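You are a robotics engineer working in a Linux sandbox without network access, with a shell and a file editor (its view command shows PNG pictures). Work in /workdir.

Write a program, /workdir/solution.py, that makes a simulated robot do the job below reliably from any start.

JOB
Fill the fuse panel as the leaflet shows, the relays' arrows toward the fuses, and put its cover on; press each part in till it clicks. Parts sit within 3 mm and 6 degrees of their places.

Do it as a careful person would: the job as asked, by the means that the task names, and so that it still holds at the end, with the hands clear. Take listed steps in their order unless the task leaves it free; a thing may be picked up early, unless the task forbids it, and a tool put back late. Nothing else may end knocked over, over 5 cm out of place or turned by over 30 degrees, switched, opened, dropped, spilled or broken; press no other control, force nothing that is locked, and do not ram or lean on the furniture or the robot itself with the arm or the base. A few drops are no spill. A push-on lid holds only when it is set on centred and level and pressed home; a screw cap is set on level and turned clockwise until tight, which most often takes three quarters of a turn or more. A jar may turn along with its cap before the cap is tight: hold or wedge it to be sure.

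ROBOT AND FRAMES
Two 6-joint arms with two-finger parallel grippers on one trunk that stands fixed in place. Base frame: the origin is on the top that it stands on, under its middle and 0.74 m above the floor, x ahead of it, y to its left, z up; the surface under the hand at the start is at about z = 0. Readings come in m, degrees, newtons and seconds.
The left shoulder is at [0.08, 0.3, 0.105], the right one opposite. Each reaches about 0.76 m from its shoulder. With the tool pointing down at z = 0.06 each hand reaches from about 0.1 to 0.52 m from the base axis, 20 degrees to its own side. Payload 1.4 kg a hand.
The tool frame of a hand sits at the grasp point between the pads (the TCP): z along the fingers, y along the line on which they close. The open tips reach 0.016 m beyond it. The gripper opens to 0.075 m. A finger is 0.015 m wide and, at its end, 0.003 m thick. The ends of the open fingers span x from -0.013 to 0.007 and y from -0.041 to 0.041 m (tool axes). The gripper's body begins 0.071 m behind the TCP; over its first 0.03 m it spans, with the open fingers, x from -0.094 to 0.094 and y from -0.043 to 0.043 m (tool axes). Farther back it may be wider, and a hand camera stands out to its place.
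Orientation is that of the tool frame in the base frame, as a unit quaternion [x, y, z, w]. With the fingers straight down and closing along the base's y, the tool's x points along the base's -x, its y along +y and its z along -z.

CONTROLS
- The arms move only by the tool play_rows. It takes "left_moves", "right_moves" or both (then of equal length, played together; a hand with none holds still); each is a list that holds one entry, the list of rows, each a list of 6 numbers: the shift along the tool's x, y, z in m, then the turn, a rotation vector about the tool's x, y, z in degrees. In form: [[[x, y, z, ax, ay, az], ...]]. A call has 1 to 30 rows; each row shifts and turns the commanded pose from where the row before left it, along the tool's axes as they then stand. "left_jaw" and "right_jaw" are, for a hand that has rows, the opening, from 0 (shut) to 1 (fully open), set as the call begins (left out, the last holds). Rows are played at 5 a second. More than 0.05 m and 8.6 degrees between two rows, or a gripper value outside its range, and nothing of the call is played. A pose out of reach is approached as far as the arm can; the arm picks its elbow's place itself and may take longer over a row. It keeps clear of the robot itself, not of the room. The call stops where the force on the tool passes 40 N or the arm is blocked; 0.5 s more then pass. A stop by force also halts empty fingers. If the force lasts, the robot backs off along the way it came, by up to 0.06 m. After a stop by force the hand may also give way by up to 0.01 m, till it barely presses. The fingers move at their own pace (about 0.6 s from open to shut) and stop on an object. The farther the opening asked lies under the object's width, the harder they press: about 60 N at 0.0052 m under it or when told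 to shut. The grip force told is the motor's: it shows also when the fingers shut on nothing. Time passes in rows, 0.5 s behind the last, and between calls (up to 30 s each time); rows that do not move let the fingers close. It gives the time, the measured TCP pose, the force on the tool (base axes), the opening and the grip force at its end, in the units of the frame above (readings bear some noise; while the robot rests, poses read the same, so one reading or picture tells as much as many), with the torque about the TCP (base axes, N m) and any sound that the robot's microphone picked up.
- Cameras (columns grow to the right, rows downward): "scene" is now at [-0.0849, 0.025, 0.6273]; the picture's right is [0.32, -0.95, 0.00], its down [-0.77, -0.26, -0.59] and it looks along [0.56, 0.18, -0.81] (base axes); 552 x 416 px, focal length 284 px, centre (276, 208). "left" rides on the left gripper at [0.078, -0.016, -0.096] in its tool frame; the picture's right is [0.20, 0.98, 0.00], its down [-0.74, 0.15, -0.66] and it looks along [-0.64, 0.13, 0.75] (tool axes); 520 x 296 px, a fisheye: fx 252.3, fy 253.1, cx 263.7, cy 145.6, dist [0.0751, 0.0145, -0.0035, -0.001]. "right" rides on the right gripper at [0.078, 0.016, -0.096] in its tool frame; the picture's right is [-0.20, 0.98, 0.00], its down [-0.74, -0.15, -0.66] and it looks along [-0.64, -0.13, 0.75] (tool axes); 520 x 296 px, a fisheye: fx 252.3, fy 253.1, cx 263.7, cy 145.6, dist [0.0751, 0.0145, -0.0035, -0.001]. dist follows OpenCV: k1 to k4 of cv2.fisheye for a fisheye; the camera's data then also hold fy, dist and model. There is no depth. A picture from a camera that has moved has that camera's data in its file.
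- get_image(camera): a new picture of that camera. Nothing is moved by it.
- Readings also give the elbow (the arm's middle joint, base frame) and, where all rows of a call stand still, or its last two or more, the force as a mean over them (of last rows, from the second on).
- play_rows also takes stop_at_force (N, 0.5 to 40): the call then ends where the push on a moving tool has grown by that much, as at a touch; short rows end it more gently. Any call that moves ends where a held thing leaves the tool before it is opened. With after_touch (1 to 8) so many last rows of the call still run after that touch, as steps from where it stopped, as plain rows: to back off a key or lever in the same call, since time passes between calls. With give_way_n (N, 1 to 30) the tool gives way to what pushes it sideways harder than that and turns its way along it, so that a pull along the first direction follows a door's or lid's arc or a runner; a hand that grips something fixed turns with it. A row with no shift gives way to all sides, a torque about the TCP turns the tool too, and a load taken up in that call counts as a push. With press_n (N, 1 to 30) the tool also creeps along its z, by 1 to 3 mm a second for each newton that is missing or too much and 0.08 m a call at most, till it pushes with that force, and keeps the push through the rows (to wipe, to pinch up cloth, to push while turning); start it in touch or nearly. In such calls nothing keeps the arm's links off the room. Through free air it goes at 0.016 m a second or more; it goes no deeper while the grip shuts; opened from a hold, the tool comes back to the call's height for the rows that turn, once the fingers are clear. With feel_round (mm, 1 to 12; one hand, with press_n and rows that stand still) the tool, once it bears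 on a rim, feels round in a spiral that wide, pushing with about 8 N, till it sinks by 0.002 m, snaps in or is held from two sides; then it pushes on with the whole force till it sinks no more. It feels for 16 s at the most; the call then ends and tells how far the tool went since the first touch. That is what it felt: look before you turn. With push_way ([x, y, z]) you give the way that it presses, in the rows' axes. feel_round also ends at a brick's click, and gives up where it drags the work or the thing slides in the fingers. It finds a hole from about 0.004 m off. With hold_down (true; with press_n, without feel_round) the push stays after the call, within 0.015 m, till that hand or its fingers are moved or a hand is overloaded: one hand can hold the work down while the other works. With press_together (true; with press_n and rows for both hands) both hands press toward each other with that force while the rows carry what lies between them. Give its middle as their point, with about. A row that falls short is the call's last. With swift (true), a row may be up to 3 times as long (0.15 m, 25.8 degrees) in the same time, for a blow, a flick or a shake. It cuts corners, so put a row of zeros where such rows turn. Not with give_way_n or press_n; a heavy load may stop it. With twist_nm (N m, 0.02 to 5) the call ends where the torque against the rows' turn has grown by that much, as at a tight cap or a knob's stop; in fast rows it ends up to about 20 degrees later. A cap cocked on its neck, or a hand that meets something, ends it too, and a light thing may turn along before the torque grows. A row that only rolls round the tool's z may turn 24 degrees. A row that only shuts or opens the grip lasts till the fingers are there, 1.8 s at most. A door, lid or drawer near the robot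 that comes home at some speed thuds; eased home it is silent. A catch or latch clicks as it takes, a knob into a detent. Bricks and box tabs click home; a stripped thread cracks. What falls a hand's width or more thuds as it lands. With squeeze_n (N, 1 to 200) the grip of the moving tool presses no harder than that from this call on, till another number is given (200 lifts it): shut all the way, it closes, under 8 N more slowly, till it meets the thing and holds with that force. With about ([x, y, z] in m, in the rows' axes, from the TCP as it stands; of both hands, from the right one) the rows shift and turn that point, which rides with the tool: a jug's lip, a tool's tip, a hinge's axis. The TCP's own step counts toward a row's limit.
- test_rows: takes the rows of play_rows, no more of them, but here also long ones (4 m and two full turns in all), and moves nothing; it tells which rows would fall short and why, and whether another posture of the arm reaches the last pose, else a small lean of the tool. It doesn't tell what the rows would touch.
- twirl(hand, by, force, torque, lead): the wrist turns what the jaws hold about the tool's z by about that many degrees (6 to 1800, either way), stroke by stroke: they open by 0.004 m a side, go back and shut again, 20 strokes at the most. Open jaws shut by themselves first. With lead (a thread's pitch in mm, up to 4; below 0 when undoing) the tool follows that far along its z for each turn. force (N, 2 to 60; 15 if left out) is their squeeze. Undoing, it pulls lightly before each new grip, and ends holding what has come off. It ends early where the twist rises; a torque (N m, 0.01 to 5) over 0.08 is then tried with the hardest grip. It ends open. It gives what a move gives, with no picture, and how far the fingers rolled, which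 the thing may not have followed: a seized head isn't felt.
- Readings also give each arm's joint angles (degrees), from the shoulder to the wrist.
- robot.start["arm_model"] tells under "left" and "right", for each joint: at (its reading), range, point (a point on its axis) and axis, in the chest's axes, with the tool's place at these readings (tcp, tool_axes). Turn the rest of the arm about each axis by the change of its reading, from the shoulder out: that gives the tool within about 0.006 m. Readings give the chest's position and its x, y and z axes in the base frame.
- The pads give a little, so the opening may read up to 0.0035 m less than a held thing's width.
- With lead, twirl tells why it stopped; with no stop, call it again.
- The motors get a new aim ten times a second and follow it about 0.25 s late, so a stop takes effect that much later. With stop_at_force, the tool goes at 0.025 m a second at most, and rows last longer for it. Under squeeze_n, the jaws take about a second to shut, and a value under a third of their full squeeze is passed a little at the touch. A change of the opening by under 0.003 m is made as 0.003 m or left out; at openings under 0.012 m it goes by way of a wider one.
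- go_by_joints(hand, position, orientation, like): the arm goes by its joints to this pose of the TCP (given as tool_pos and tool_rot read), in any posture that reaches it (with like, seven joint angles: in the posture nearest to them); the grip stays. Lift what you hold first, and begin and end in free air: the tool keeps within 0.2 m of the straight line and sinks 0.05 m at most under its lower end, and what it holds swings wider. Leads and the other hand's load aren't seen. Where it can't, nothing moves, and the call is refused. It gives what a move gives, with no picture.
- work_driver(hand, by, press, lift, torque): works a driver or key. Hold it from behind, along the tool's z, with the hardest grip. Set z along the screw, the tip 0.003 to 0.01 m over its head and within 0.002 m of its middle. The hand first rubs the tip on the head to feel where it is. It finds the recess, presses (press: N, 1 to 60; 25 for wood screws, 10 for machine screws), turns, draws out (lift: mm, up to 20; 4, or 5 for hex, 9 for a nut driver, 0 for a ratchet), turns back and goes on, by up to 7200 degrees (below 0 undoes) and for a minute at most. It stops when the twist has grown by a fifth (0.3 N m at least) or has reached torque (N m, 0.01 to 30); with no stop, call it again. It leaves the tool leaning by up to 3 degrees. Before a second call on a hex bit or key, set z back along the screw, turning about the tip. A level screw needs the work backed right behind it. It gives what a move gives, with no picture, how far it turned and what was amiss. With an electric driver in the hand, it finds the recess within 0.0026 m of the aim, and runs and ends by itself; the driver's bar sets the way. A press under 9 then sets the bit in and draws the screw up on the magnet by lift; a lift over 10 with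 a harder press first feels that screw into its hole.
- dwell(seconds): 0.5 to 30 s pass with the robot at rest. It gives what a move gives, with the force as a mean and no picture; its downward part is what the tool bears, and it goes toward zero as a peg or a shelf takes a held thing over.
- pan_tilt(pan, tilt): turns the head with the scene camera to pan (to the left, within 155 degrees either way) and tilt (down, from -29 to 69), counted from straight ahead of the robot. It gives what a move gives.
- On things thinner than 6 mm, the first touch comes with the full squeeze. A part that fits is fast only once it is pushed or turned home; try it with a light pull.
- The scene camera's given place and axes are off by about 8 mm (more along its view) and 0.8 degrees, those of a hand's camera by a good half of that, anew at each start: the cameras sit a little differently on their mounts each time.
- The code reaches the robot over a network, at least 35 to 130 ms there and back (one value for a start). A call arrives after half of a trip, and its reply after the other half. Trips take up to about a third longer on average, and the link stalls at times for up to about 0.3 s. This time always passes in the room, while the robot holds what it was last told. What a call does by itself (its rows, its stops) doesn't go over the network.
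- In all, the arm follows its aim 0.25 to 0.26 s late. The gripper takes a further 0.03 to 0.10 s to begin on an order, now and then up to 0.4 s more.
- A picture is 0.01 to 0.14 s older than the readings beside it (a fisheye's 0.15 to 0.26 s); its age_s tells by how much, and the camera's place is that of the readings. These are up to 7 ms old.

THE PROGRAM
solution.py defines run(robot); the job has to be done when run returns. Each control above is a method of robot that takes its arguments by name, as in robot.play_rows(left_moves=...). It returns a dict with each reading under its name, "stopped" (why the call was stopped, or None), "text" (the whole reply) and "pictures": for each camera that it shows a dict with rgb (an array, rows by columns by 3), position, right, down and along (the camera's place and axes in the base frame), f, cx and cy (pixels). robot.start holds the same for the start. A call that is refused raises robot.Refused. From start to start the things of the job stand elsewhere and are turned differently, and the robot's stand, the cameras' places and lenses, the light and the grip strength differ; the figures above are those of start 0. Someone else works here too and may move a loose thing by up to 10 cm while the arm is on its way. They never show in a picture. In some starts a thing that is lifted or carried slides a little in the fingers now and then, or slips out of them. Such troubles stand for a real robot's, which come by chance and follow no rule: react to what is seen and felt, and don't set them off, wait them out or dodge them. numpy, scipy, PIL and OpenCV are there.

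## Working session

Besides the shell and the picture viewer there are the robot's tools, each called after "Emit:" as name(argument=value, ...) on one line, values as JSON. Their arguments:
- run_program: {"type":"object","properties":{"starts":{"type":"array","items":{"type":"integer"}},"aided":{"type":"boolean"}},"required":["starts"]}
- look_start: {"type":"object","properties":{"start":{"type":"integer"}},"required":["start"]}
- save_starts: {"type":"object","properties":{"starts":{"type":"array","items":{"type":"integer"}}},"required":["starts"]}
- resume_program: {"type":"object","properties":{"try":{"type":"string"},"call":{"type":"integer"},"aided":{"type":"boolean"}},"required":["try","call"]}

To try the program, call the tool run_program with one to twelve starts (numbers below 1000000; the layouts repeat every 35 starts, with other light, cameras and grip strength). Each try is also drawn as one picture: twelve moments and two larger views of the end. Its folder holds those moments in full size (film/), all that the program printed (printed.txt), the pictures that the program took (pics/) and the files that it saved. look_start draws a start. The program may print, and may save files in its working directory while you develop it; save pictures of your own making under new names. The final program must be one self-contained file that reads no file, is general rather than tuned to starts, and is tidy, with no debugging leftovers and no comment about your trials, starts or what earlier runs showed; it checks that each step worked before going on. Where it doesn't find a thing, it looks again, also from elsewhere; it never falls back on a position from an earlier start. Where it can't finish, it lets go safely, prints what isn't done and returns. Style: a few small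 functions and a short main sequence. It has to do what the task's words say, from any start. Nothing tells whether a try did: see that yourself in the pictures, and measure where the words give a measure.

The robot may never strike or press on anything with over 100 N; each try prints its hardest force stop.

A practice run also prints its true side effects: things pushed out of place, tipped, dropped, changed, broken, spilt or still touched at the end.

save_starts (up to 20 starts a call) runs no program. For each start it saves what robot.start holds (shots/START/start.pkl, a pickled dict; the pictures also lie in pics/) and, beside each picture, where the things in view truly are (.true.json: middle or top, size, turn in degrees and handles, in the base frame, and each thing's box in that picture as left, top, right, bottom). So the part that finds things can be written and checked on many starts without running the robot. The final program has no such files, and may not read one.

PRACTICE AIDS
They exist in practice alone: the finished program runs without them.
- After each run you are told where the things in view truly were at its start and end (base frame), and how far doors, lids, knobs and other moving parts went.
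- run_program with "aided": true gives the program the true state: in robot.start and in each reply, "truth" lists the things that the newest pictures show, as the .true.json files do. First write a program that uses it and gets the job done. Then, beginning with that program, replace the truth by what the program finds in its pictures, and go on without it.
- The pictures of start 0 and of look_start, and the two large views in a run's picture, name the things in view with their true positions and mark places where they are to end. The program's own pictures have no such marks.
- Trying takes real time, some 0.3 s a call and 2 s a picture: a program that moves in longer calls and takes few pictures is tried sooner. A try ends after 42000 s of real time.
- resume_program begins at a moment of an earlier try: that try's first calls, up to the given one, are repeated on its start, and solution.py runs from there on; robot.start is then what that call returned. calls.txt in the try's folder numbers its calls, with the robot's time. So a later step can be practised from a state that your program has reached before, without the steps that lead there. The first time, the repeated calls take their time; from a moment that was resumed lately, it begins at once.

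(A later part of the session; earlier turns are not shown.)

```bash
cd /workdir; ls; wc -l src/*; cat src/10_geom.py src/20_cam.py src/30_panel.py
```

```text
__pycache__
a.txt
b.txt
build.py
cal0.pkl
cal1.pkl
cal2.pkl
core.py
crop.py
dev
found0.pk
found12.pk
found17.pk
found19.pk
found20.pk
found27.pk
found3.pk
found31.pk
found32.pk
found7.pk
found9.pk
furn.pk
kin.py
lg.sh
lib.py
mkstate.py
mont.py
obs.pk
ov.py
pan0.py
pan1.py
pan2.py
pan3.py
pan4.py
panels.pkl
pics
runs
shots
show.py
solution.py
src
start0
states
sv.py
t1.py
t10.py
t11.py
t12.py
t13.py
t14.py
t15.py
t16.py
t17.py
t18.py
t19.py
t2.py
t20.py
t21.py
t22.py
t23.py
t24.py
t25.py
t26.py
t27.py
t3.py
t4.py
t5.py
t6.py
t7.py
t8.py
t9.py
v
vis.py
  116 src/10_geom.py
   62 src/20_cam.py
  108 src/30_panel.py
  188 src/35_parts.py
  245 src/40_arm.py
  244 src/50_room.py
  218 src/60_survey.py
  165 src/70_holds.py
  298 src/80_job.py
   59 src/90_main.py
 1703 total
"""Fill the fuse panel as the leaflet shows and put its cover on."""
import contextlib
import itertools
from dataclasses import dataclass

import cv2
import numpy as np
from scipy.spatial.transform import Rotation

MM = 0.001
DEG = np.pi / 180
X, Y, Z = np.eye(3)


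class Trouble(Exception):
    """A step did not work out; the message says which."""


class OutOfReach(Trouble):
    """An arm cannot take a posture."""


# ---------------------------------------------------------------- poses and boxes

def turn(axis, angle):
    """Rotation matrices about a fixed unit axis."""
    k = np.cross(np.eye(3), axis)
    angle = np.asarray(angle, float)[..., None, None]
    return np.eye(3) + np.sin(angle) * k + (1 - np.cos(angle)) * (k @ k)


def pose(position=(0, 0, 0), axes=np.eye(3)):
    position, axes = np.asarray(position, float), np.asarray(axes, float)
    out = np.zeros(np.broadcast_shapes(position.shape[:-1], axes.shape[:-2]) + (4, 4))
    out[..., :3, :3], out[..., :3, 3], out[..., 3, 3] = axes, position, 1
    return out


def spin(axis, angle):
    return pose(axes=turn(axis, angle))


def twist(step):
    """The pose of a shift and a rotation vector, given as six numbers."""
    step = np.asarray(step, float)
    axes = Rotation.from_rotvec(step[..., 3:].reshape(-1, 3)).as_matrix()
    return pose(step[..., :3], axes.reshape(step.shape[:-1] + (3, 3)))


def untwist(frame):
    turns = Rotation.from_matrix(frame[..., :3, :3].reshape(-1, 3, 3)).as_rotvec()
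    return np.concatenate([frame[..., :3, 3], turns.reshape(frame.shape[:-2] + (3,))], -1)


def inv(frame):
    axes = np.swapaxes(frame[..., :3, :3], -1, -2)
    return pose(-(axes @ frame[..., :3, 3:])[..., 0], axes)


def place(frame, points):
    """Points (n, 3) given in one or many frames, as seen from outside."""
    return np.asarray(points, float) @ np.swapaxes(frame[..., :3, :3], -1, -2) + frame[..., None, :3, 3]


def norm(vectors):
    return np.linalg.norm(vectors, axis=-1)


def unit(vectors):
    vectors = np.asarray(vectors, float)
    return vectors / (norm(vectors)[..., None] + 1e-12)


def wrap(angle):
    return (angle + np.pi) % (2 * np.pi) - np.pi


def heading(vector):
    return np.arctan2(vector[..., 1], vector[..., 0])


def grid(*ranges):
    return np.stack(np.meshgrid(*ranges, indexing='ij'), -1).reshape(-1, len(ranges)).astype(float)


@dataclass
class Box:
    frame: np.ndarray
    half: np.ndarray

    @staticmethod
    def spanning(xs, ys, zs):
        """The box between these limits, given in millimetres."""
        limits = np.array([xs, ys, zs], float) * MM
        return Box(pose(limits.mean(1)), np.ptp(limits, axis=1) / 2)

    def at(self, frame):
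        return Box(frame @ self.frame, self.half)

    def corners(self):
        return place(self.frame, grid(*[(-1, 1)] * 3) * self.half)

    def distance(self, points):
        out = np.abs((points - self.frame[:3, 3]) @ self.frame[:3, :3]) - self.half
        return norm(np.maximum(out, 0)) + np.minimum(out.max(-1), 0)


def fit(residuals, guess, steps, rounds=6):
    """Gauss-Newton; residuals maps many parameter vectors at once to rows of errors."""
    guess = np.array(guess, float)
    for _ in range(rounds):
        errors = residuals(guess + np.r_[[np.zeros(len(guess))], np.diag(steps)])
        weight = (1 + (errors[0] / 2) ** 2) ** -0.5
        slopes = (errors[1:] - errors[0]).T * weight[:, None]
        guess -= np.linalg.lstsq(slopes, errors[0] * weight, rcond=None)[0] * steps
    return guess


# ---------------------------------------------------------------- pictures

class View:
    """A picture together with the best known pose of its camera."""

    def __init__(self, picture, frame=None):
        self.rgb = np.asarray(picture['rgb'], np.uint8)
        self.focal = np.array([picture['f'], picture.get('fy', picture['f'])])
        self.centre = np.array([picture['cx'], picture['cy']])
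        self.dist = picture.get('dist')
        if frame is None:
            axes = np.array([picture['right'], picture['down'], picture['along']]).T
            frame = pose(picture['position'], Rotation.from_matrix(axes).as_matrix())
        self.frame = frame

    def stretch(self, angle):
        return 1 + angle ** 2 * np.polyval(self.dist[::-1], angle ** 2)

    def project(self, local):
        if self.dist is None:
            return local[..., :2] / np.maximum(local[..., 2:], 1e-3) * self.focal + self.centre
        radius = norm(local[..., :2])[..., None] + 1e-12
        angle = np.minimum(np.arctan2(radius, local[..., 2:]), 1.5)
        return local[..., :2] / radius * angle * self.stretch(angle) * self.focal + self.centre

    def pixels(self, points):
        return self.project((points - self.frame[:3, 3]) @ self.frame[:3, :3])

    def rays(self, pixels):
        flat = (np.asarray(pixels, float) - self.centre) / self.focal
        depth = np.ones(flat.shape[:-1] + (1,))
        if self.dist is not None:
            angle = bent = norm(flat)[..., None] + 1e-12
            for _ in range(10):
                angle = bent / self.stretch(angle)
            flat, depth = flat / bent * np.sin(angle), np.cos(angle)
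        return unit(np.concatenate([flat, depth], -1)) @ self.frame[:3, :3].T

    def on_level(self, pixels, height):
        rays = self.rays(pixels)
        return self.frame[:3, 3] + rays * (height - self.frame[2, 3]) / np.minimum(rays[..., 2:], -1e-3)

    def shows(self, pixels, margin=0):
        return ((pixels >= margin) & (pixels <= np.array(self.rgb.shape[1::-1]) - 1 - margin)).all(-1)

    def flatten(self, image, frame, half, step):
        """The plane z = 0 of a frame as a map: rows run along its x, columns along its y."""
        xs, ys = (np.arange(-round(h / step), round(h / step) + 1) * step for h in half)
        spots = self.pixels(place(frame, grid(xs, ys, [0]))).reshape(len(xs), len(ys), 2)
        return cv2.remap(np.float32(image), spots.astype(np.float32), None, cv2.INTER_CUBIC)


def peak(scores):
    """The best score of a match and its offset from the middle, in fractions of cells."""
    cell = np.array(np.unravel_index(scores.argmax(), scores.shape))
    if (cell == 0).any() or (cell == np.array(scores.shape) - 1).any():
        return 0, np.zeros(2)
    i, j = cell
    fine = [(a - c) / (2 * (a - 2 * b + c) - 1e-9) for a, b, c in (scores[i - 1:i + 2, j], scores[i, j - 1:j + 2])]
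    return scores[i, j], cell + fine - (np.array(scores.shape) - 1) / 2


# ---------------------------------------------------------------- the panel

PANEL_TOP = 40 * MM
# The leaflet's rows in the order of its steps, each from left to right.
RELAY_ROW = ['grey', 'white', 'grey', 'grey', 'white']
FUSE_ROWS = [['red', 'green', 'yellow', 'blue', 'orange', 'green'],
             ['yellow', 'blue', 'red', 'yellow', 'orange', 'green']]
RATING = {'grey': 40, 'white': 20, 'yellow': 20, 'green': 30, 'orange': 40, 'red': 50, 'blue': 60}
LABEL_STEP = 0.25 * MM


@dataclass(eq=False)
class Socket:
    kind: str
    mouth: np.ndarray
    label: np.ndarray


# The panel's frame lies in the middle of its top, with x toward the relays and y to the left.
SOCKETS = [Socket(kind, np.array([x, pitch * ((len(row) - 1) / 2 - i), 0]) * MM,
                  np.array([x - 23, pitch * ((len(row) - 1) / 2 - i), 0]) * MM)
           for row, x, pitch in zip([RELAY_ROW] + FUSE_ROWS, (52, 0, -52), (42, 30, 30))
           for i, kind in enumerate(row)]
ROWS = [SOCKETS[:5], SOCKETS[5:11], SOCKETS[11:]]
LABELS = np.array([socket.label for socket in SOCKETS])


def label_print(rating):
    """The rating as it is printed before a socket, in the layout of View.flatten."""
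    sheet = np.zeros((49, 105), np.float32)
    for sign, (left, right) in zip(f'{rating}A', ((12, 35), (37, 60), (62, 93))):
        glyph = cv2.putText(np.zeros((240, 240), np.uint8), sign, (40, 200), cv2.FONT_HERSHEY_SIMPLEX, 7, 255, 36)
        x, y, width, height = cv2.boundingRect(glyph)
        sheet[8:41, left:right] = cv2.resize(glyph[y:y + height, x:x + width], (right - left, 33), interpolation=cv2.INTER_AREA)
    return cv2.GaussianBlur(sheet, (0, 0), 2.2)[::-1, ::-1].copy()


PRINTS = [label_print(RATING[socket.kind]) for socket in SOCKETS]


def match_labels(view, frame, reach, scales=(1,)):
    """Search the plane around a frame for the pattern of all labels; gives score, frame and scale."""
    half, cells = np.add(reach, 140), 2 * np.array(reach) + 1
    light = view.flatten(view.rgb[..., :2].mean(-1), frame, half * MM, MM)
    light += np.float32(3) * np.sin(np.arange(light.shape[1], dtype=np.float32) * 2)
    votes = {}
    for socket, sheet in zip(SOCKETS, PRINTS):
        if RATING[socket.kind] not in votes:
            sheet = cv2.GaussianBlur(np.pad(sheet, 4), (0, 0), 3)[::4, ::4].copy()
            scores = np.pad(cv2.matchTemplate(light, sheet, cv2.TM_CCOEFF_NORMED), (np.array([sheet.shape] * 2).T - 1) // 2)
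            votes[RATING[socket.kind]] = cv2.blur(cv2.dilate(np.maximum(scores - 0.3, 0), np.ones((5, 5))), (3, 3))
    best = (-1, frame, 1)
    for yaw, scale in itertools.product(np.arange(-12, 13, 1.5) * DEG, scales):
        corners = np.round(scale * LABELS @ turn(Z, -yaw) / MM).astype(int)[:, :2] + 140
        total = sum(votes[RATING[socket.kind]][i:i + cells[0], j:j + cells[1]] for socket, (i, j) in zip(SOCKETS, corners))
        score, shift = peak(total)
        if score > best[0]:
            best = (score, frame @ pose([*shift * MM, 0], turn(Z, yaw)), scale)
    return best


def read_labels(view, panel, reach, least):
    """The labels that are recognised near their expected places, and their pixels."""
    light, found, spots = view.rgb[..., :2].mean(-1), [], []
    for i, (label, sheet) in enumerate(zip(LABELS, PRINTS)):
        frame = panel @ pose(label)
        if view.shows(view.pixels(place(frame, grid((-5, 5), (-11, 11), [0]) * MM))).all():
            patch = view.flatten(light, frame, np.array(sheet.shape) // 2 * LABEL_STEP + reach, LABEL_STEP)
            score, shift = peak(cv2.matchTemplate(patch, sheet, cv2.TM_CCOEFF_NORMED))
            if score > least:
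                found.append(i)
                spots.append(view.pixels(place(frame, [[*shift * LABEL_STEP, 0]]))[0])
    return np.array(found, int), np.array(spots)


def fit_labels(view, panel):
    """Correct the view's pose by the labels; gives how many of them agree with it."""
    for reach, least in ((8 * MM, 0.66), (4 * MM, 0.7), (2 * MM, 0.8)):
        found, spots = read_labels(view, panel, reach, least)
        if len(found) < 4:
            return 0
        points, start = place(panel, LABELS[found]), view.frame

        def misses(steps):
            errors = view.project(place(inv(start @ twist(steps)), points)) - spots
            return np.concatenate([errors.reshape(len(steps), -1) / 0.2, steps / np.repeat([6 * MM, 2 * DEG], 3)], 1)

        view.frame = start @ twist(fit(misses, np.zeros(6), np.full(6, 1e-5), 10))
    good = found[norm(view.pixels(points) - spots) < 0.6]
    return len(good) if len(good) >= max(5, 0.7 * len(found)) and np.ptp(LABELS[good, 0]) > 0 else 0


def sight_panel(view, panel, rough):
    """Place a view by the panel's labels, and tell whether that worked. A rough pose is searched more widely."""
    guesses = [view.frame]
    if rough:
        _, seen, scale = match_labels(view, panel, (60, 60), np.arange(0.82, 1.19, 0.04))
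        local = inv(seen) @ view.frame
        guesses += [panel @ pose(local[:3, 3] / scale + row * 52 * MM * X, local[:3, :3]) for row in (0, -1, 1)]
    best, most = view.frame, 8 if rough else 0
    for view.frame in guesses:
        count = fit_labels(view, panel)
        if count > most:
            best, most = view.frame, count
    view.frame = best
    return best is not guesses[0]
```

```bash
cd /workdir; cat src/35_parts.py src/40_arm.py
```

```text
# ---------------------------------------------------------------- the parts and how they look

TABLE_TONE = np.array([1.085, 1, 0.83])
TONES = {'red': (1.17, 0.24, 0.22), 'orange': (1.39, 0.7, 0.24), 'yellow': (1.4, 1.17, 0.22),
         'green': (0.27, 0.91, 0.48), 'blue': (0.26, 0.54, 1.13)}


class Shape:
    """Boxes, the first of them the body, with points on their edges and on the body's faces."""

    def __init__(self, boxes):
        self.boxes = boxes
        self.half = boxes[0].half
        self.length = max(box.corners()[:, 2].max() for box in boxes)
        edges, faces = [], []
        for box, (i, j, k), (u, v) in itertools.product(boxes, ((0, 1, 2), (1, 2, 0), (2, 0, 1)), grid((-1, 1), (-1, 1))):
            along, first, second = np.eye(3)[[i, j, k]] * [[1], [u], [v]]
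            count = min(round(box.half[i] / (1.8 * MM)), 12)
            for share in (np.arange(count) + 0.5) / max(count, 1) * 2 - 1:
                spot = box.frame[:3, 3] + (share * along + first + second) * box.half
                edges.append((spot, along, first, second, [box is boxes[0]] * 3))
            if box is boxes[0]:
                faces += [(box.frame[:3, 3] + (side * along + 0.6 * (first + second)) * box.half, side * along) for side in (-1, 1)]
        self.edges, self.faces = np.swapaxes(np.array(edges, float), 0, 1), np.swapaxes(np.array(faces), 0, 1)


# A part's frame lies in the middle of its head, with z toward the blades. A relay's arrow points along x.
FUSE = Shape([Box.spanning((-4.45, 4.45), (-14.6, 14.6), (0, 21.6))]
             + [Box.spanning((-0.4, 0.4), (y - 4, y + 4), (21.6, 34.3)) for y in (-8.1, 8.1)])
RELAY = Shape([Box.spanning((-14, 14), (-14, 14), (0, 26)), Box.spanning((-9.4, -8.6), (-3.2, 3.2), (26, 38))]
              + [Box.spanning((x - 3.2, x + 3.2), (y - 0.4, y + 0.4), (26, 38)) for x, y in ((0, -9), (0, 9), (8, 0))])


ARROW = np.array([[6, 0, 0], [4.5, -1.5, 0], [4.5, 1.5, 0], [8, 0, 0]]) * MM
COVER = Shape([Box.spanning((-85.5, 85.5), (-110.5, 110.5), (26, 56.5)), Box.spanning((-5.5, 5.5), (-30, 30), (0, 26))])
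SHAPES = {**dict.fromkeys(TONES, FUSE), **dict.fromkeys(RELAY_ROW, RELAY), 'cover': COVER,
          'fuse tray': Shape([Box.spanning((-60, 60), (-95.5, 95.5), (0, 18))]),
          'relay tray': Shape([Box.spanning((-21.5, 21.5), (-125, 125), (0, 18))])}
HEAD_UP = spin(Y, np.pi)


@dataclass(eq=False)
class Thing:
    kind: str
    frame: np.ndarray
    likeness: float = 0
    score: float = 0

    @property
    def shape(self):
        return SHAPES[self.kind]

    @property
    def boxes(self):
        return [box.at(self.frame) for box in self.shape.boxes]

    @property
    def middle(self):
        return self.boxes[0].frame[:3, 3]


def entry(box, origins, rays):
    """How far each ray runs before it enters the box, in units of its own length; infinite if it misses."""
    starts, steps = (origins - box.frame[:3, 3]) @ box.frame[:3, :3], rays @ box.frame[:3, :3] + 1e-12
    near = ((-np.sign(steps) * box.half - starts) / steps).max(-1)
    far = ((np.sign(steps) * box.half - starts) / steps).min(-1)
    return np.where((far > near) & (near > 0), near, np.inf)


def sample(image, pixels):
    flat = pixels.reshape(-1, pixels.shape[-2], 2).astype(np.float32)
    return cv2.remap(image, flat, None, cv2.INTER_LINEAR).reshape(pixels.shape[:-1] + image.shape[2:])


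def ramp(values, low, high):
    return np.clip((values - low) / (high - low), 0, 1)


def table_colour(view):
    """The colour of the bare table in a view, or None if too little of it shows."""
    pixels = view.pixels(grid(np.arange(0, 0.55, 0.008), np.arange(-0.6, 0.6, 0.008), [0]))
    colours = np.float32(sample(view.rgb, pixels[None])[0])
    red, green, blue = np.log(colours + 1).T
    colours = colours[(np.abs(red - green - 0.13) < 0.11) & (np.abs(blue - green + 0.26) < 0.13) & (green > 4) & (red < 5.5)]
    return np.median(colours[colours[:, 1] >= np.median(colours[:, 1])], 0) if len(colours) > 60 else None


def depth_map(view, boxes):
    """For each pixel, how far away the nearest of these boxes is."""
    height, width = view.rgb.shape[:2]
    eye, rays = view.frame[:3, 3], view.rays(grid(range(0, height, 2), range(0, width, 2))[:, ::-1] + 0.5)
    depth = np.full(len(rays), 9, np.float32)
    for box in boxes:
        middle = box.frame[:3, 3] - eye
        spare = middle @ middle - box.half @ box.half
        near = rays @ middle > (np.sqrt(spare) if spare > 0 else -9)
        depth[near] = np.minimum(depth[near], entry(box, eye, rays[near]))
    return depth.reshape(height // 2, -1).repeat(2, 0).repeat(2, 1)


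class Evidence:
    """What a view tells about things: its edges, its colours, and what hides them."""

    def __init__(self, view, screens=()):
        self.view, self.eye = view, view.frame[:3, 3]
        tones = np.log(cv2.GaussianBlur(np.float32(view.rgb), (0, 0), 0.7) + 15)
        dx, dy = (cv2.Sobel(tones, cv2.CV_32F, *order, scale=1 / 8) for order in ((1, 0), (0, 1)))
        dx, dy = (np.dstack([d.mean(-1), 2 * (d - d.mean(-1, keepdims=True))]) for d in (dx, dy))
        self.slopes = np.dstack([(dx * dx - dy * dy).sum(-1), 2 * (dx * dy).sum(-1)])
        known = depth_map(view, screens)
        self.depth = np.minimum(known, cv2.erode(depth_map(view, view.screens), np.ones((5, 5))))
        tones = cv2.GaussianBlur(np.float32(view.rgb / view.table * TABLE_TONE), (0, 0), 0.8)
        light = tones.mean(-1)
        chroma = (tones - light[..., None]) / (np.minimum(light, 1)[..., None] + 0.03)
        hues = {name: unit(tone - np.mean(tone)) for name, tone in {**TONES, 'table': TABLE_TONE}.items()}
        shares = {name: chroma @ np.float32(hue) for name, hue in hues.items()}
        warmth, strongest = shares.pop('table') / np.maximum(light, 1), np.max(list(shares.values()), 0)
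        maps = {name: ramp(share - max(hues[name] @ TABLE_TONE, 0), 0.11, 0.26) * (share == strongest) for name, share in shares.items()}
        plain = (1 - ramp(warmth, 0.08, 0.14)) * (1 - sum(maps.values()))
        pale = plain * np.where(cv2.erode(known, np.ones((7, 7))) < 9, ramp(light, 0.55, 0.75), ramp(light, 0.1, 0.25))
        maps.update(bare=1 - plain - sum(maps.values()), plain=plain, pale=pale, light=light / 2)
        self.maps = {name: np.uint8(255 * values.clip(0, 1)) for name, values in maps.items()}
        self.maps.update(dict.fromkeys(RELAY_ROW, self.maps['pale']))

    def read(self, name, pixels):
        return sample(self.maps.get(name, self.maps['plain']), pixels) / np.float32(255)

    def in_sight(self, points):
        pixels = self.view.pixels(points)
        return pixels, sample(self.depth, pixels.round()) > norm(points - self.eye) - 2 * MM

    def support(self, thing, frames):
        """For each frame: how well the edges and colours in sight are met, and how much of the thing shows."""
        spots, along, first, second, body = thing.shape.edges
        eyes, body = place(inv(frames), [self.eye]), body[:, 0] > 0
        facing = [((eyes - spots) * side).sum(-1) > 0 for side in (first, second)]
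        outline = facing[0] ^ facing[1]
        weights = np.where(outline, 1, 0.5 * facing[0] * body)
        weights[:, ~body] *= np.isinf(entry(thing.shape.boxes[0], spots[~body], eyes - spots[~body]))
        pixels, seen = self.in_sight(place(frames, spots))
        run = self.view.pixels(place(frames, spots + along * MM)) - pixels
        weights *= seen * np.minimum(norm(run), 2) / 2
        (u, v), slopes = np.moveaxis(unit(run), -1, 0), sample(self.slopes, pixels)
        strength = np.sqrt(np.maximum(slopes[..., 0] * (v * v - u * u) - slopes[..., 1] * 2 * u * v, 0))
        met = strength / (strength + 0.05) + 0.5 * np.minimum(strength, 0.5)
        outward = np.where(facing[0], 2.5, -2.5)[..., None] * np.stack([-v, u], -1) * (np.cross(first, second) * along).sum(-1)[:, None]
        inside, outside = (self.read(thing.kind, pixels + side * outward) for side in (-1, 1))
        met += 0.4 * np.where(body, outline * (inside - outside), outline * (self.read('plain', pixels) - 0.5))
        spots, outward = thing.shape.faces
        pixels, seen = self.in_sight(place(frames, spots))
        share = seen * np.maximum((unit(eyes - spots) * outward).sum(-1), 0)
        likeness = (self.read(thing.kind, pixels) * share).sum(-1) / (share.sum(-1) + 0.1)
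        total = ((met + 0.3 * (likeness[:, None] - 0.5)) * weights).sum(-1)
        if thing.shape is RELAY:
            pixels, seen = self.in_sight(place(frames, ARROW))
            total += 2 * (seen * self.read('red', pixels)).sum(-1) * (eyes[:, 0, 2] < 0)
        return total, weights.sum(-1)


def agreement(evidence, thing, frames):
    """How well the thing in each of these frames explains the views."""
    met, weight = np.sum([one.support(thing, frames) for one in evidence], 0)
    return met - 0.5 * weight


def likeness(evidence, thing):
    """About 1 where the thing is plainly seen in its frame, and under a half where it is not."""
    met, weight = np.sum([one.support(thing, thing.frame[None]) for one in evidence], 0)
    return met[0] / (weight[0] + 2)


def refine(evidence, thing, frame, spread, axes=np.eye(3), rounds=12, count=120):
    """The best frame near the given one, and its score. The spread is in mm and degrees, along and about the axes."""
    random, middle = np.random.default_rng(0), pose(thing.shape.boxes[0].frame[:3, 3], frame[:3, :3].T @ axes)
    free, spread = np.flatnonzero(spread), np.repeat([MM, DEG], 3) * spread
    mean, cloud = np.zeros(len(free)), np.eye(len(free))
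    for _ in range(rounds):
        draws = mean + random.normal(0, 1, (count, len(free))) @ np.linalg.cholesky(cloud).T
        steps = np.zeros((count, 6))
        steps[:, free] = draws * spread[free]
        frames = frame @ middle @ twist(steps) @ inv(middle)
        scores = agreement(evidence, thing, frames) - 0.25 * (draws ** 2).sum(1)
        elite = draws[np.argsort(-scores)[:count // 10]]
        cloud = 0.25 * cloud + 0.75 * (elite - mean).T @ (elite - mean) / len(elite) + 1e-6 * np.eye(len(free))
        mean = elite.mean(0)
    return frames[scores.argmax()], scores.max()


# ---------------------------------------------------------------- the arms

JOINT_AXES = (Z, Y, Y, Y, X, Z)
LINKS = np.array([[0, 0, 0], [20, 0, 105], [0, 0, 264], [245, 0, 60], [0, 0, -74], [0, 0, 0]]) * MM
FLANGE = pose([-44 * MM, 0, -166.3 * MM], np.diag([-1., 1, -1]))
JOINT_RANGE = np.array([[-145, -85, -85, -175, -85, -115], [145, 115, 83, -5, 85, 115]]) * DEG
FRICTION = np.array([0.3, 1.0, 0.8, 0.68, 0.67, 0.6]) * DEG
STIFFNESS = np.array([80, 80, 80, 10, 10, 10])
BACKLASH = np.array([0.16, 0.06, 0, 0.02, 0.08, 0.08]) * DEG
# What is to be learnt of an arm: joint offsets, sag, joint scale errors, and the shifts of its camera and its base.
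FLAW_GUESS = np.r_[np.zeros(6), np.array([0, 0.02, 0.18, 0.34, 0.3, 0.15]) * DEG, np.repeat([0, -0.003], 3), np.zeros(9)]
FLAW_SPREAD = np.r_[np.array([0.7, 0.7, 0.7, 2.2, 1.7, 2.5, 0.01, 0.04, 0.05, 0.08, 0.25, 0.15]) * DEG, np.full(6, 0.004),
                    np.array([3.5, 3.5, 7]) * MM, np.full(3, 0.4 * DEG), np.array([12, 8, 6]) * MM]
HOME_SAG = np.array([3, 0, -3.5]) * MM
FULL_OPENING = 75 * MM
TIP = 16 * MM


class Arm:
    """One arm. Joint angles named q are true ones; read and aim are in the motors' own terms."""

    def __init__(self, robot, name):
        self.robot, self.name = robot, name
        self.side = 1 if name == 'left' else -1
        axes = np.array([[0.2 * self.side, 0.98, 0], [-0.74, 0.15 * self.side, -0.66], [-0.64, 0.13 * self.side, 0.75]])
        self.mount = pose([0.078, -0.016 * self.side, -0.096], Rotation.from_matrix(axes.T).as_matrix())
        self.flaws, self.sightings = FLAW_GUESS.copy(), []
        self.load, self.tables, self.heard = None, [], ''
        self.lens = robot.get_image(camera=name)['pictures'][name]
        self.note(robot.start)
        self.aim, self.anchored = self.read, False
        self.home, self.home_spot = self.read, robot.start[name + '_tool_pos'] + HOME_SAG

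    @property
    def base(self):
        return np.array([0.06, 0.3 * self.side, 0]) + self.flaws[24:]

    def chain(self, q):
        """The frames of the six joints and of the tool."""
        frames = [pose(self.base)]
        for j, (link, axis) in enumerate(zip(LINKS, JOINT_AXES)):
            frames.append(frames[-1] @ pose(link, turn(axis, q[..., j])))
        return frames[1:] + [frames[-1] @ FLANGE]

    def tool_at(self, q):
        return self.chain(q)[-1]

    def solve(self, tool):
        """Joint angles for tool poses, and how far they stay from the joints' ends (below 0: out of reach)."""
        wrist = tool @ inv(FLANGE)
        spot = wrist[..., :3, 3] - self.base
        q1 = heading(spot)
        rest = turn(Z, -q1) @ wrist[..., :3, :3]
        pitch = wrap(np.arctan2(rest[..., 0, 2], rest[..., 2, 2]) + 0.5) - 0.5
        q5 = -np.arcsin(np.clip(rest[..., 1, 2], -1, 1))
        q6 = np.arctan2(rest[..., 1, 0], rest[..., 1, 1])
        out = norm(spot[..., :2]) - LINKS[1, 0] - LINKS[4, 2] * np.sin(pitch)
        up = spot[..., 2] - LINKS[1, 2] - LINKS[4, 2] * np.cos(pitch)
        upper, fore = LINKS[2, 2], norm(LINKS[3])
        cosine = (out ** 2 + up ** 2 - upper ** 2 - fore ** 2) / (2 * upper * fore)
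        bend = np.arccos(np.clip(cosine, -1, 1))
        q2 = np.arctan2(out, up) - np.arctan2(fore * np.sin(bend), upper + fore * np.cos(bend))
        q3 = bend - np.arctan2(LINKS[3, 0], LINKS[3, 2])
        q = np.stack([q1, q2, q3, pitch - q2 - q3, q5, q6], -1)
        room = np.minimum(q - JOINT_RANGE[0], JOINT_RANGE[1] - q).min(-1)
        return q, np.minimum(room, np.minimum(bend - 15 * DEG, (norm(spot[..., :2]) - 0.07) * 5))

    def weight_torques(self, q):
        frames = self.chain(q)
        masses = ((frames[2][..., :3, 3], 1.2, 2), (frames[3][..., :3, 3], 1.0, 3),
                  (place(frames[6], [[0, 0, -0.1]])[..., 0, :], 1.0, 6))
        return np.stack([sum(mass * (np.cross(spot - frames[j][..., :3, 3], -9.8 * Z) * (frames[j][..., :3, :3] @ axis)).sum(-1)
                             for spot, mass, borne_by in masses if j < borne_by)
                         for j, axis in enumerate(JOINT_AXES)], -1)

    def misreading(self, q, way, flaws):
        """By how much the true joint angles exceed the read ones."""
        return (flaws[..., :6] + flaws[..., 6:12] * self.weight_torques(q)
                + flaws[..., 12:18] * (q - JOINT_RANGE.mean(0)) - BACKLASH * way)

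    def tool_with(self, flaws, read, way):
        return pose(flaws[..., 24:] - self.flaws[24:]) @ self.tool_at(read + self.misreading(read, way, flaws))

    def as_read(self, q, way):
        return q - self.misreading(q - self.flaws[:6], way, self.flaws)

    @property
    def way(self):
        """The side on which each joint leans against its friction."""
        return np.tanh((self.aim - self.read) / 0.003)

    @property
    def q(self):
        return self.read + self.misreading(self.read, self.way, self.flaws)

    @property
    def tool(self):
        return self.tool_at(self.q)

    @property
    def eye(self):
        """The camera's pose in the tool frame."""
        return self.mount @ twist(self.flaws[18:24])

    def note(self, reply):
        self.reply, self.heard = reply, self.heard + reply['text']
        axes = Rotation.from_quat(reply[self.name + '_tool_rot']).as_matrix()
        self.read = self.solve(pose(reply[self.name + '_tool_pos'] + self.flaws[24:], axes))[0]
        self.opening = reply[self.name + '_opening']

    def look(self):
        view = View(self.robot.get_image(camera=self.name)['pictures'][self.name], self.tool @ self.eye)
        self.tables += [colour for colour in [table_colour(view)] if colour is not None]
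        view.table = np.median(self.tables[-25:] or [150 * TABLE_TONE], 0)
        return view

    def anchor(self):
        """Make the commanded pose known, by a joint move to where the arm already is."""
        tool = pose(-self.flaws[24:]) @ self.tool_at(self.read)
        self.aim = self.read
        self.note(self.robot.go_by_joints(hand=self.name, position=tool[:3, 3].tolist(), like=self.reply[self.name + '_joint angles'],
                                          orientation=Rotation.from_matrix(tool[:3, :3]).as_quat().tolist()))
        self.anchored = True

    def rows(self, aims):
        tools = self.tool_at(aims)
        return untwist(inv(tools[:-1]) @ tools[1:]) / np.repeat([1, DEG], 3)

    def objection(self, path):
        """What the robot itself says against these postures, such as meeting its body; empty if nothing."""
        aims = np.r_[[self.aim], self.as_read(path[np.unique(np.linspace(0, len(path) - 1, 30).round().astype(int))], 0)]
        try:
            text = self.robot.test_rows(**{self.name + '_moves': [self.rows(aims).tolist()]})['text']
        except self.robot.Refused as refusal:
            return f'refused: {refusal}'
        return text if 'fall short' in text else ''

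    def send(self, aims, opening=None, **options):
        """Play the rows that lead the motors' aim through these joint angles."""
        aims = np.r_[[self.aim], aims]
        while True:
            rows = self.rows(aims)
            long = np.flatnonzero((norm(rows[:, :3]) > 0.049) | (norm(rows[:, 3:]) > 8.5))
            if not len(long):
                break
            aims = np.insert(aims, long + 1, (aims[long] + aims[long + 1]) / 2, axis=0)
        if opening is not None:
            options[self.name + '_jaw'] = float(np.clip(opening / FULL_OPENING, 0, 1))
        for first in range(0, len(rows), 30):
            self.note(self.robot.play_rows(**{self.name + '_moves': [rows[first:first + 30].tolist()]}, **options))
            self.aim = aims[min(first + 30, len(rows))]
            if self.reply['stopped'] or 'out of reach' in self.reply['text']:
                self.aim, self.anchored = self.read, False
                if self.reply['stopped']:
                    raise Trouble(f'the {self.name} arm was stopped: {self.reply["stopped"]}')
                raise OutOfReach(f'the {self.name} arm fell short')

    def yielding(self, q, point, force):
        """How far the soft joints have to be aimed past a posture for a point of the tool to exert a force."""
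        frames = self.chain(q)
        spot = place(frames[-1], [point])[..., 0, :]
        return np.stack([(np.cross(spot - frame[..., :3, 3], force) * (frame[..., :3, :3] @ axis)).sum(-1)
                         for frame, axis in zip(frames, JOINT_AXES)], -1) / STIFFNESS

    def follow(self, path, opening=None, extra=0):
        """Move through true joint angles, aiming past them by what friction holds back."""
        ways, way, last = [], np.sign(self.way), self.q
        for q in path:
            moves = np.abs(q - last) > 0.05 * DEG
            way, last = np.where(moves, np.sign(q - last), way), np.where(moves, q, last)
            ways.append(way)
        self.send(self.as_read(np.array(path), np.array(ways)) + FRICTION * ways + extra, opening)

    def line(self, goal, step=12 * MM, start=None):
        """Joint angles along the straight way to a tool pose."""
        start = self.tool if start is None else start
        change = untwist(inv(start) @ goal)
        count = int(max(norm(change[:3]) / step, norm(change[3:]) / (step * 3))) + 1
        q, room = self.solve(start @ twist(np.outer(np.arange(1, count + 1) / count, change)))
        if room.min() < -2 * DEG:
            raise OutOfReach(f'the {self.name} arm cannot reach along its way')
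        return q

    def move(self, goal, step=12 * MM):
        self.follow(self.line(goal, step))

    def settle(self, goal, tolerance=1 * MM):
        """Move to a tool pose, then nudge the joints that friction has left short of it."""
        self.move(goal)
        for _ in range(4):
            if norm(self.tool[:3, 3] - goal[:3, 3]) < tolerance:
                break
            error = self.solve(goal)[0] - self.q
            aim = np.where(np.sign(error) == np.sign(self.way), self.aim + 0.8 * error, self.read + 0.6 * error + np.sign(error) * FRICTION)
            aim = np.where(np.abs(error) < 0.15 * DEG, self.aim, aim)
            self.send([(aim + self.aim) / 2, aim, aim])

    def back_off(self, shift):
        """Draw back in a straight line, as far as the arm can."""
        if not self.anchored:
            self.anchor()
        for share in (1, 0.7, 0.4):
            with contextlib.suppress(OutOfReach):
                return self.move(pose(share * shift) @ self.tool, 8 * MM)

    def grip(self, opening):
        self.send([self.aim] * 4, opening)

    def lean(self, tools, point, forces):
        """Pass through tool poses while a point of the tool exerts these forces. Tells whether a click was heard."""
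        q = self.solve(tools)[0] + np.zeros((len(forces), 1))
        self.heard = ''
        self.follow(q, extra=self.yielding(q, point, forces))
        return 'snap' in self.heard or 'click' in self.heard


def glide(start, goal, pace=6 * DEG):
    """Joint angles along the straight way in joint space, slowing toward the end."""
    count = int(np.abs(goal - start).max() / pace) + 1
    shares = np.r_[np.arange(1, count), count - 0.35, count] / count
    return start + np.outer(shares, goal - start)


def calibrate(arms, panel):
    """Fit the arms' flaws and the panel's place to all sightings of the panel."""
    corners = grid((-60, 40), (-70, 70), [0]) * MM

    def misses(trials):
        panels = pose(trials[:, :3], turn(Z, trials[:, 3]))[:, None]
        errors = [(trials[:, 2:3] - PANEL_TOP) / (0.3 * MM), (trials[:, :2] - panel[:2, 3]) / 0.05]
        for arm, flaws in zip(arms, np.split(trials[:, 4:], 2, axis=1)):
            home = arm.tool_with(flaws, arm.home, 0)[:, :3, 3] - arm.home_spot
            errors += [(flaws - FLAW_GUESS) / FLAW_SPREAD, home / (2.5 * MM)]
            if arm.sightings:
                read, way, seen = (np.array(column) for column in zip(*arm.sightings))
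                expected = inv(arm.tool_with(flaws[:, None], read, way) @ arm.mount @ twist(flaws[:, None, 18:24])) @ panels
                errors.append((place(expected, corners) - place(seen, corners)).reshape(len(trials), -1) / (0.8 * MM))
        return np.concatenate(errors, 1)

    guess = np.r_[panel[:3, 3], heading(panel[:3, 0]), arms[0].flaws, arms[1].flaws]
    best = fit(misses, guess, np.full(len(guess), 1e-6), 8)
    arms[0].flaws, arms[1].flaws = np.split(best[4:], 2)
    return pose(best[:3], turn(Z, best[3]))
```

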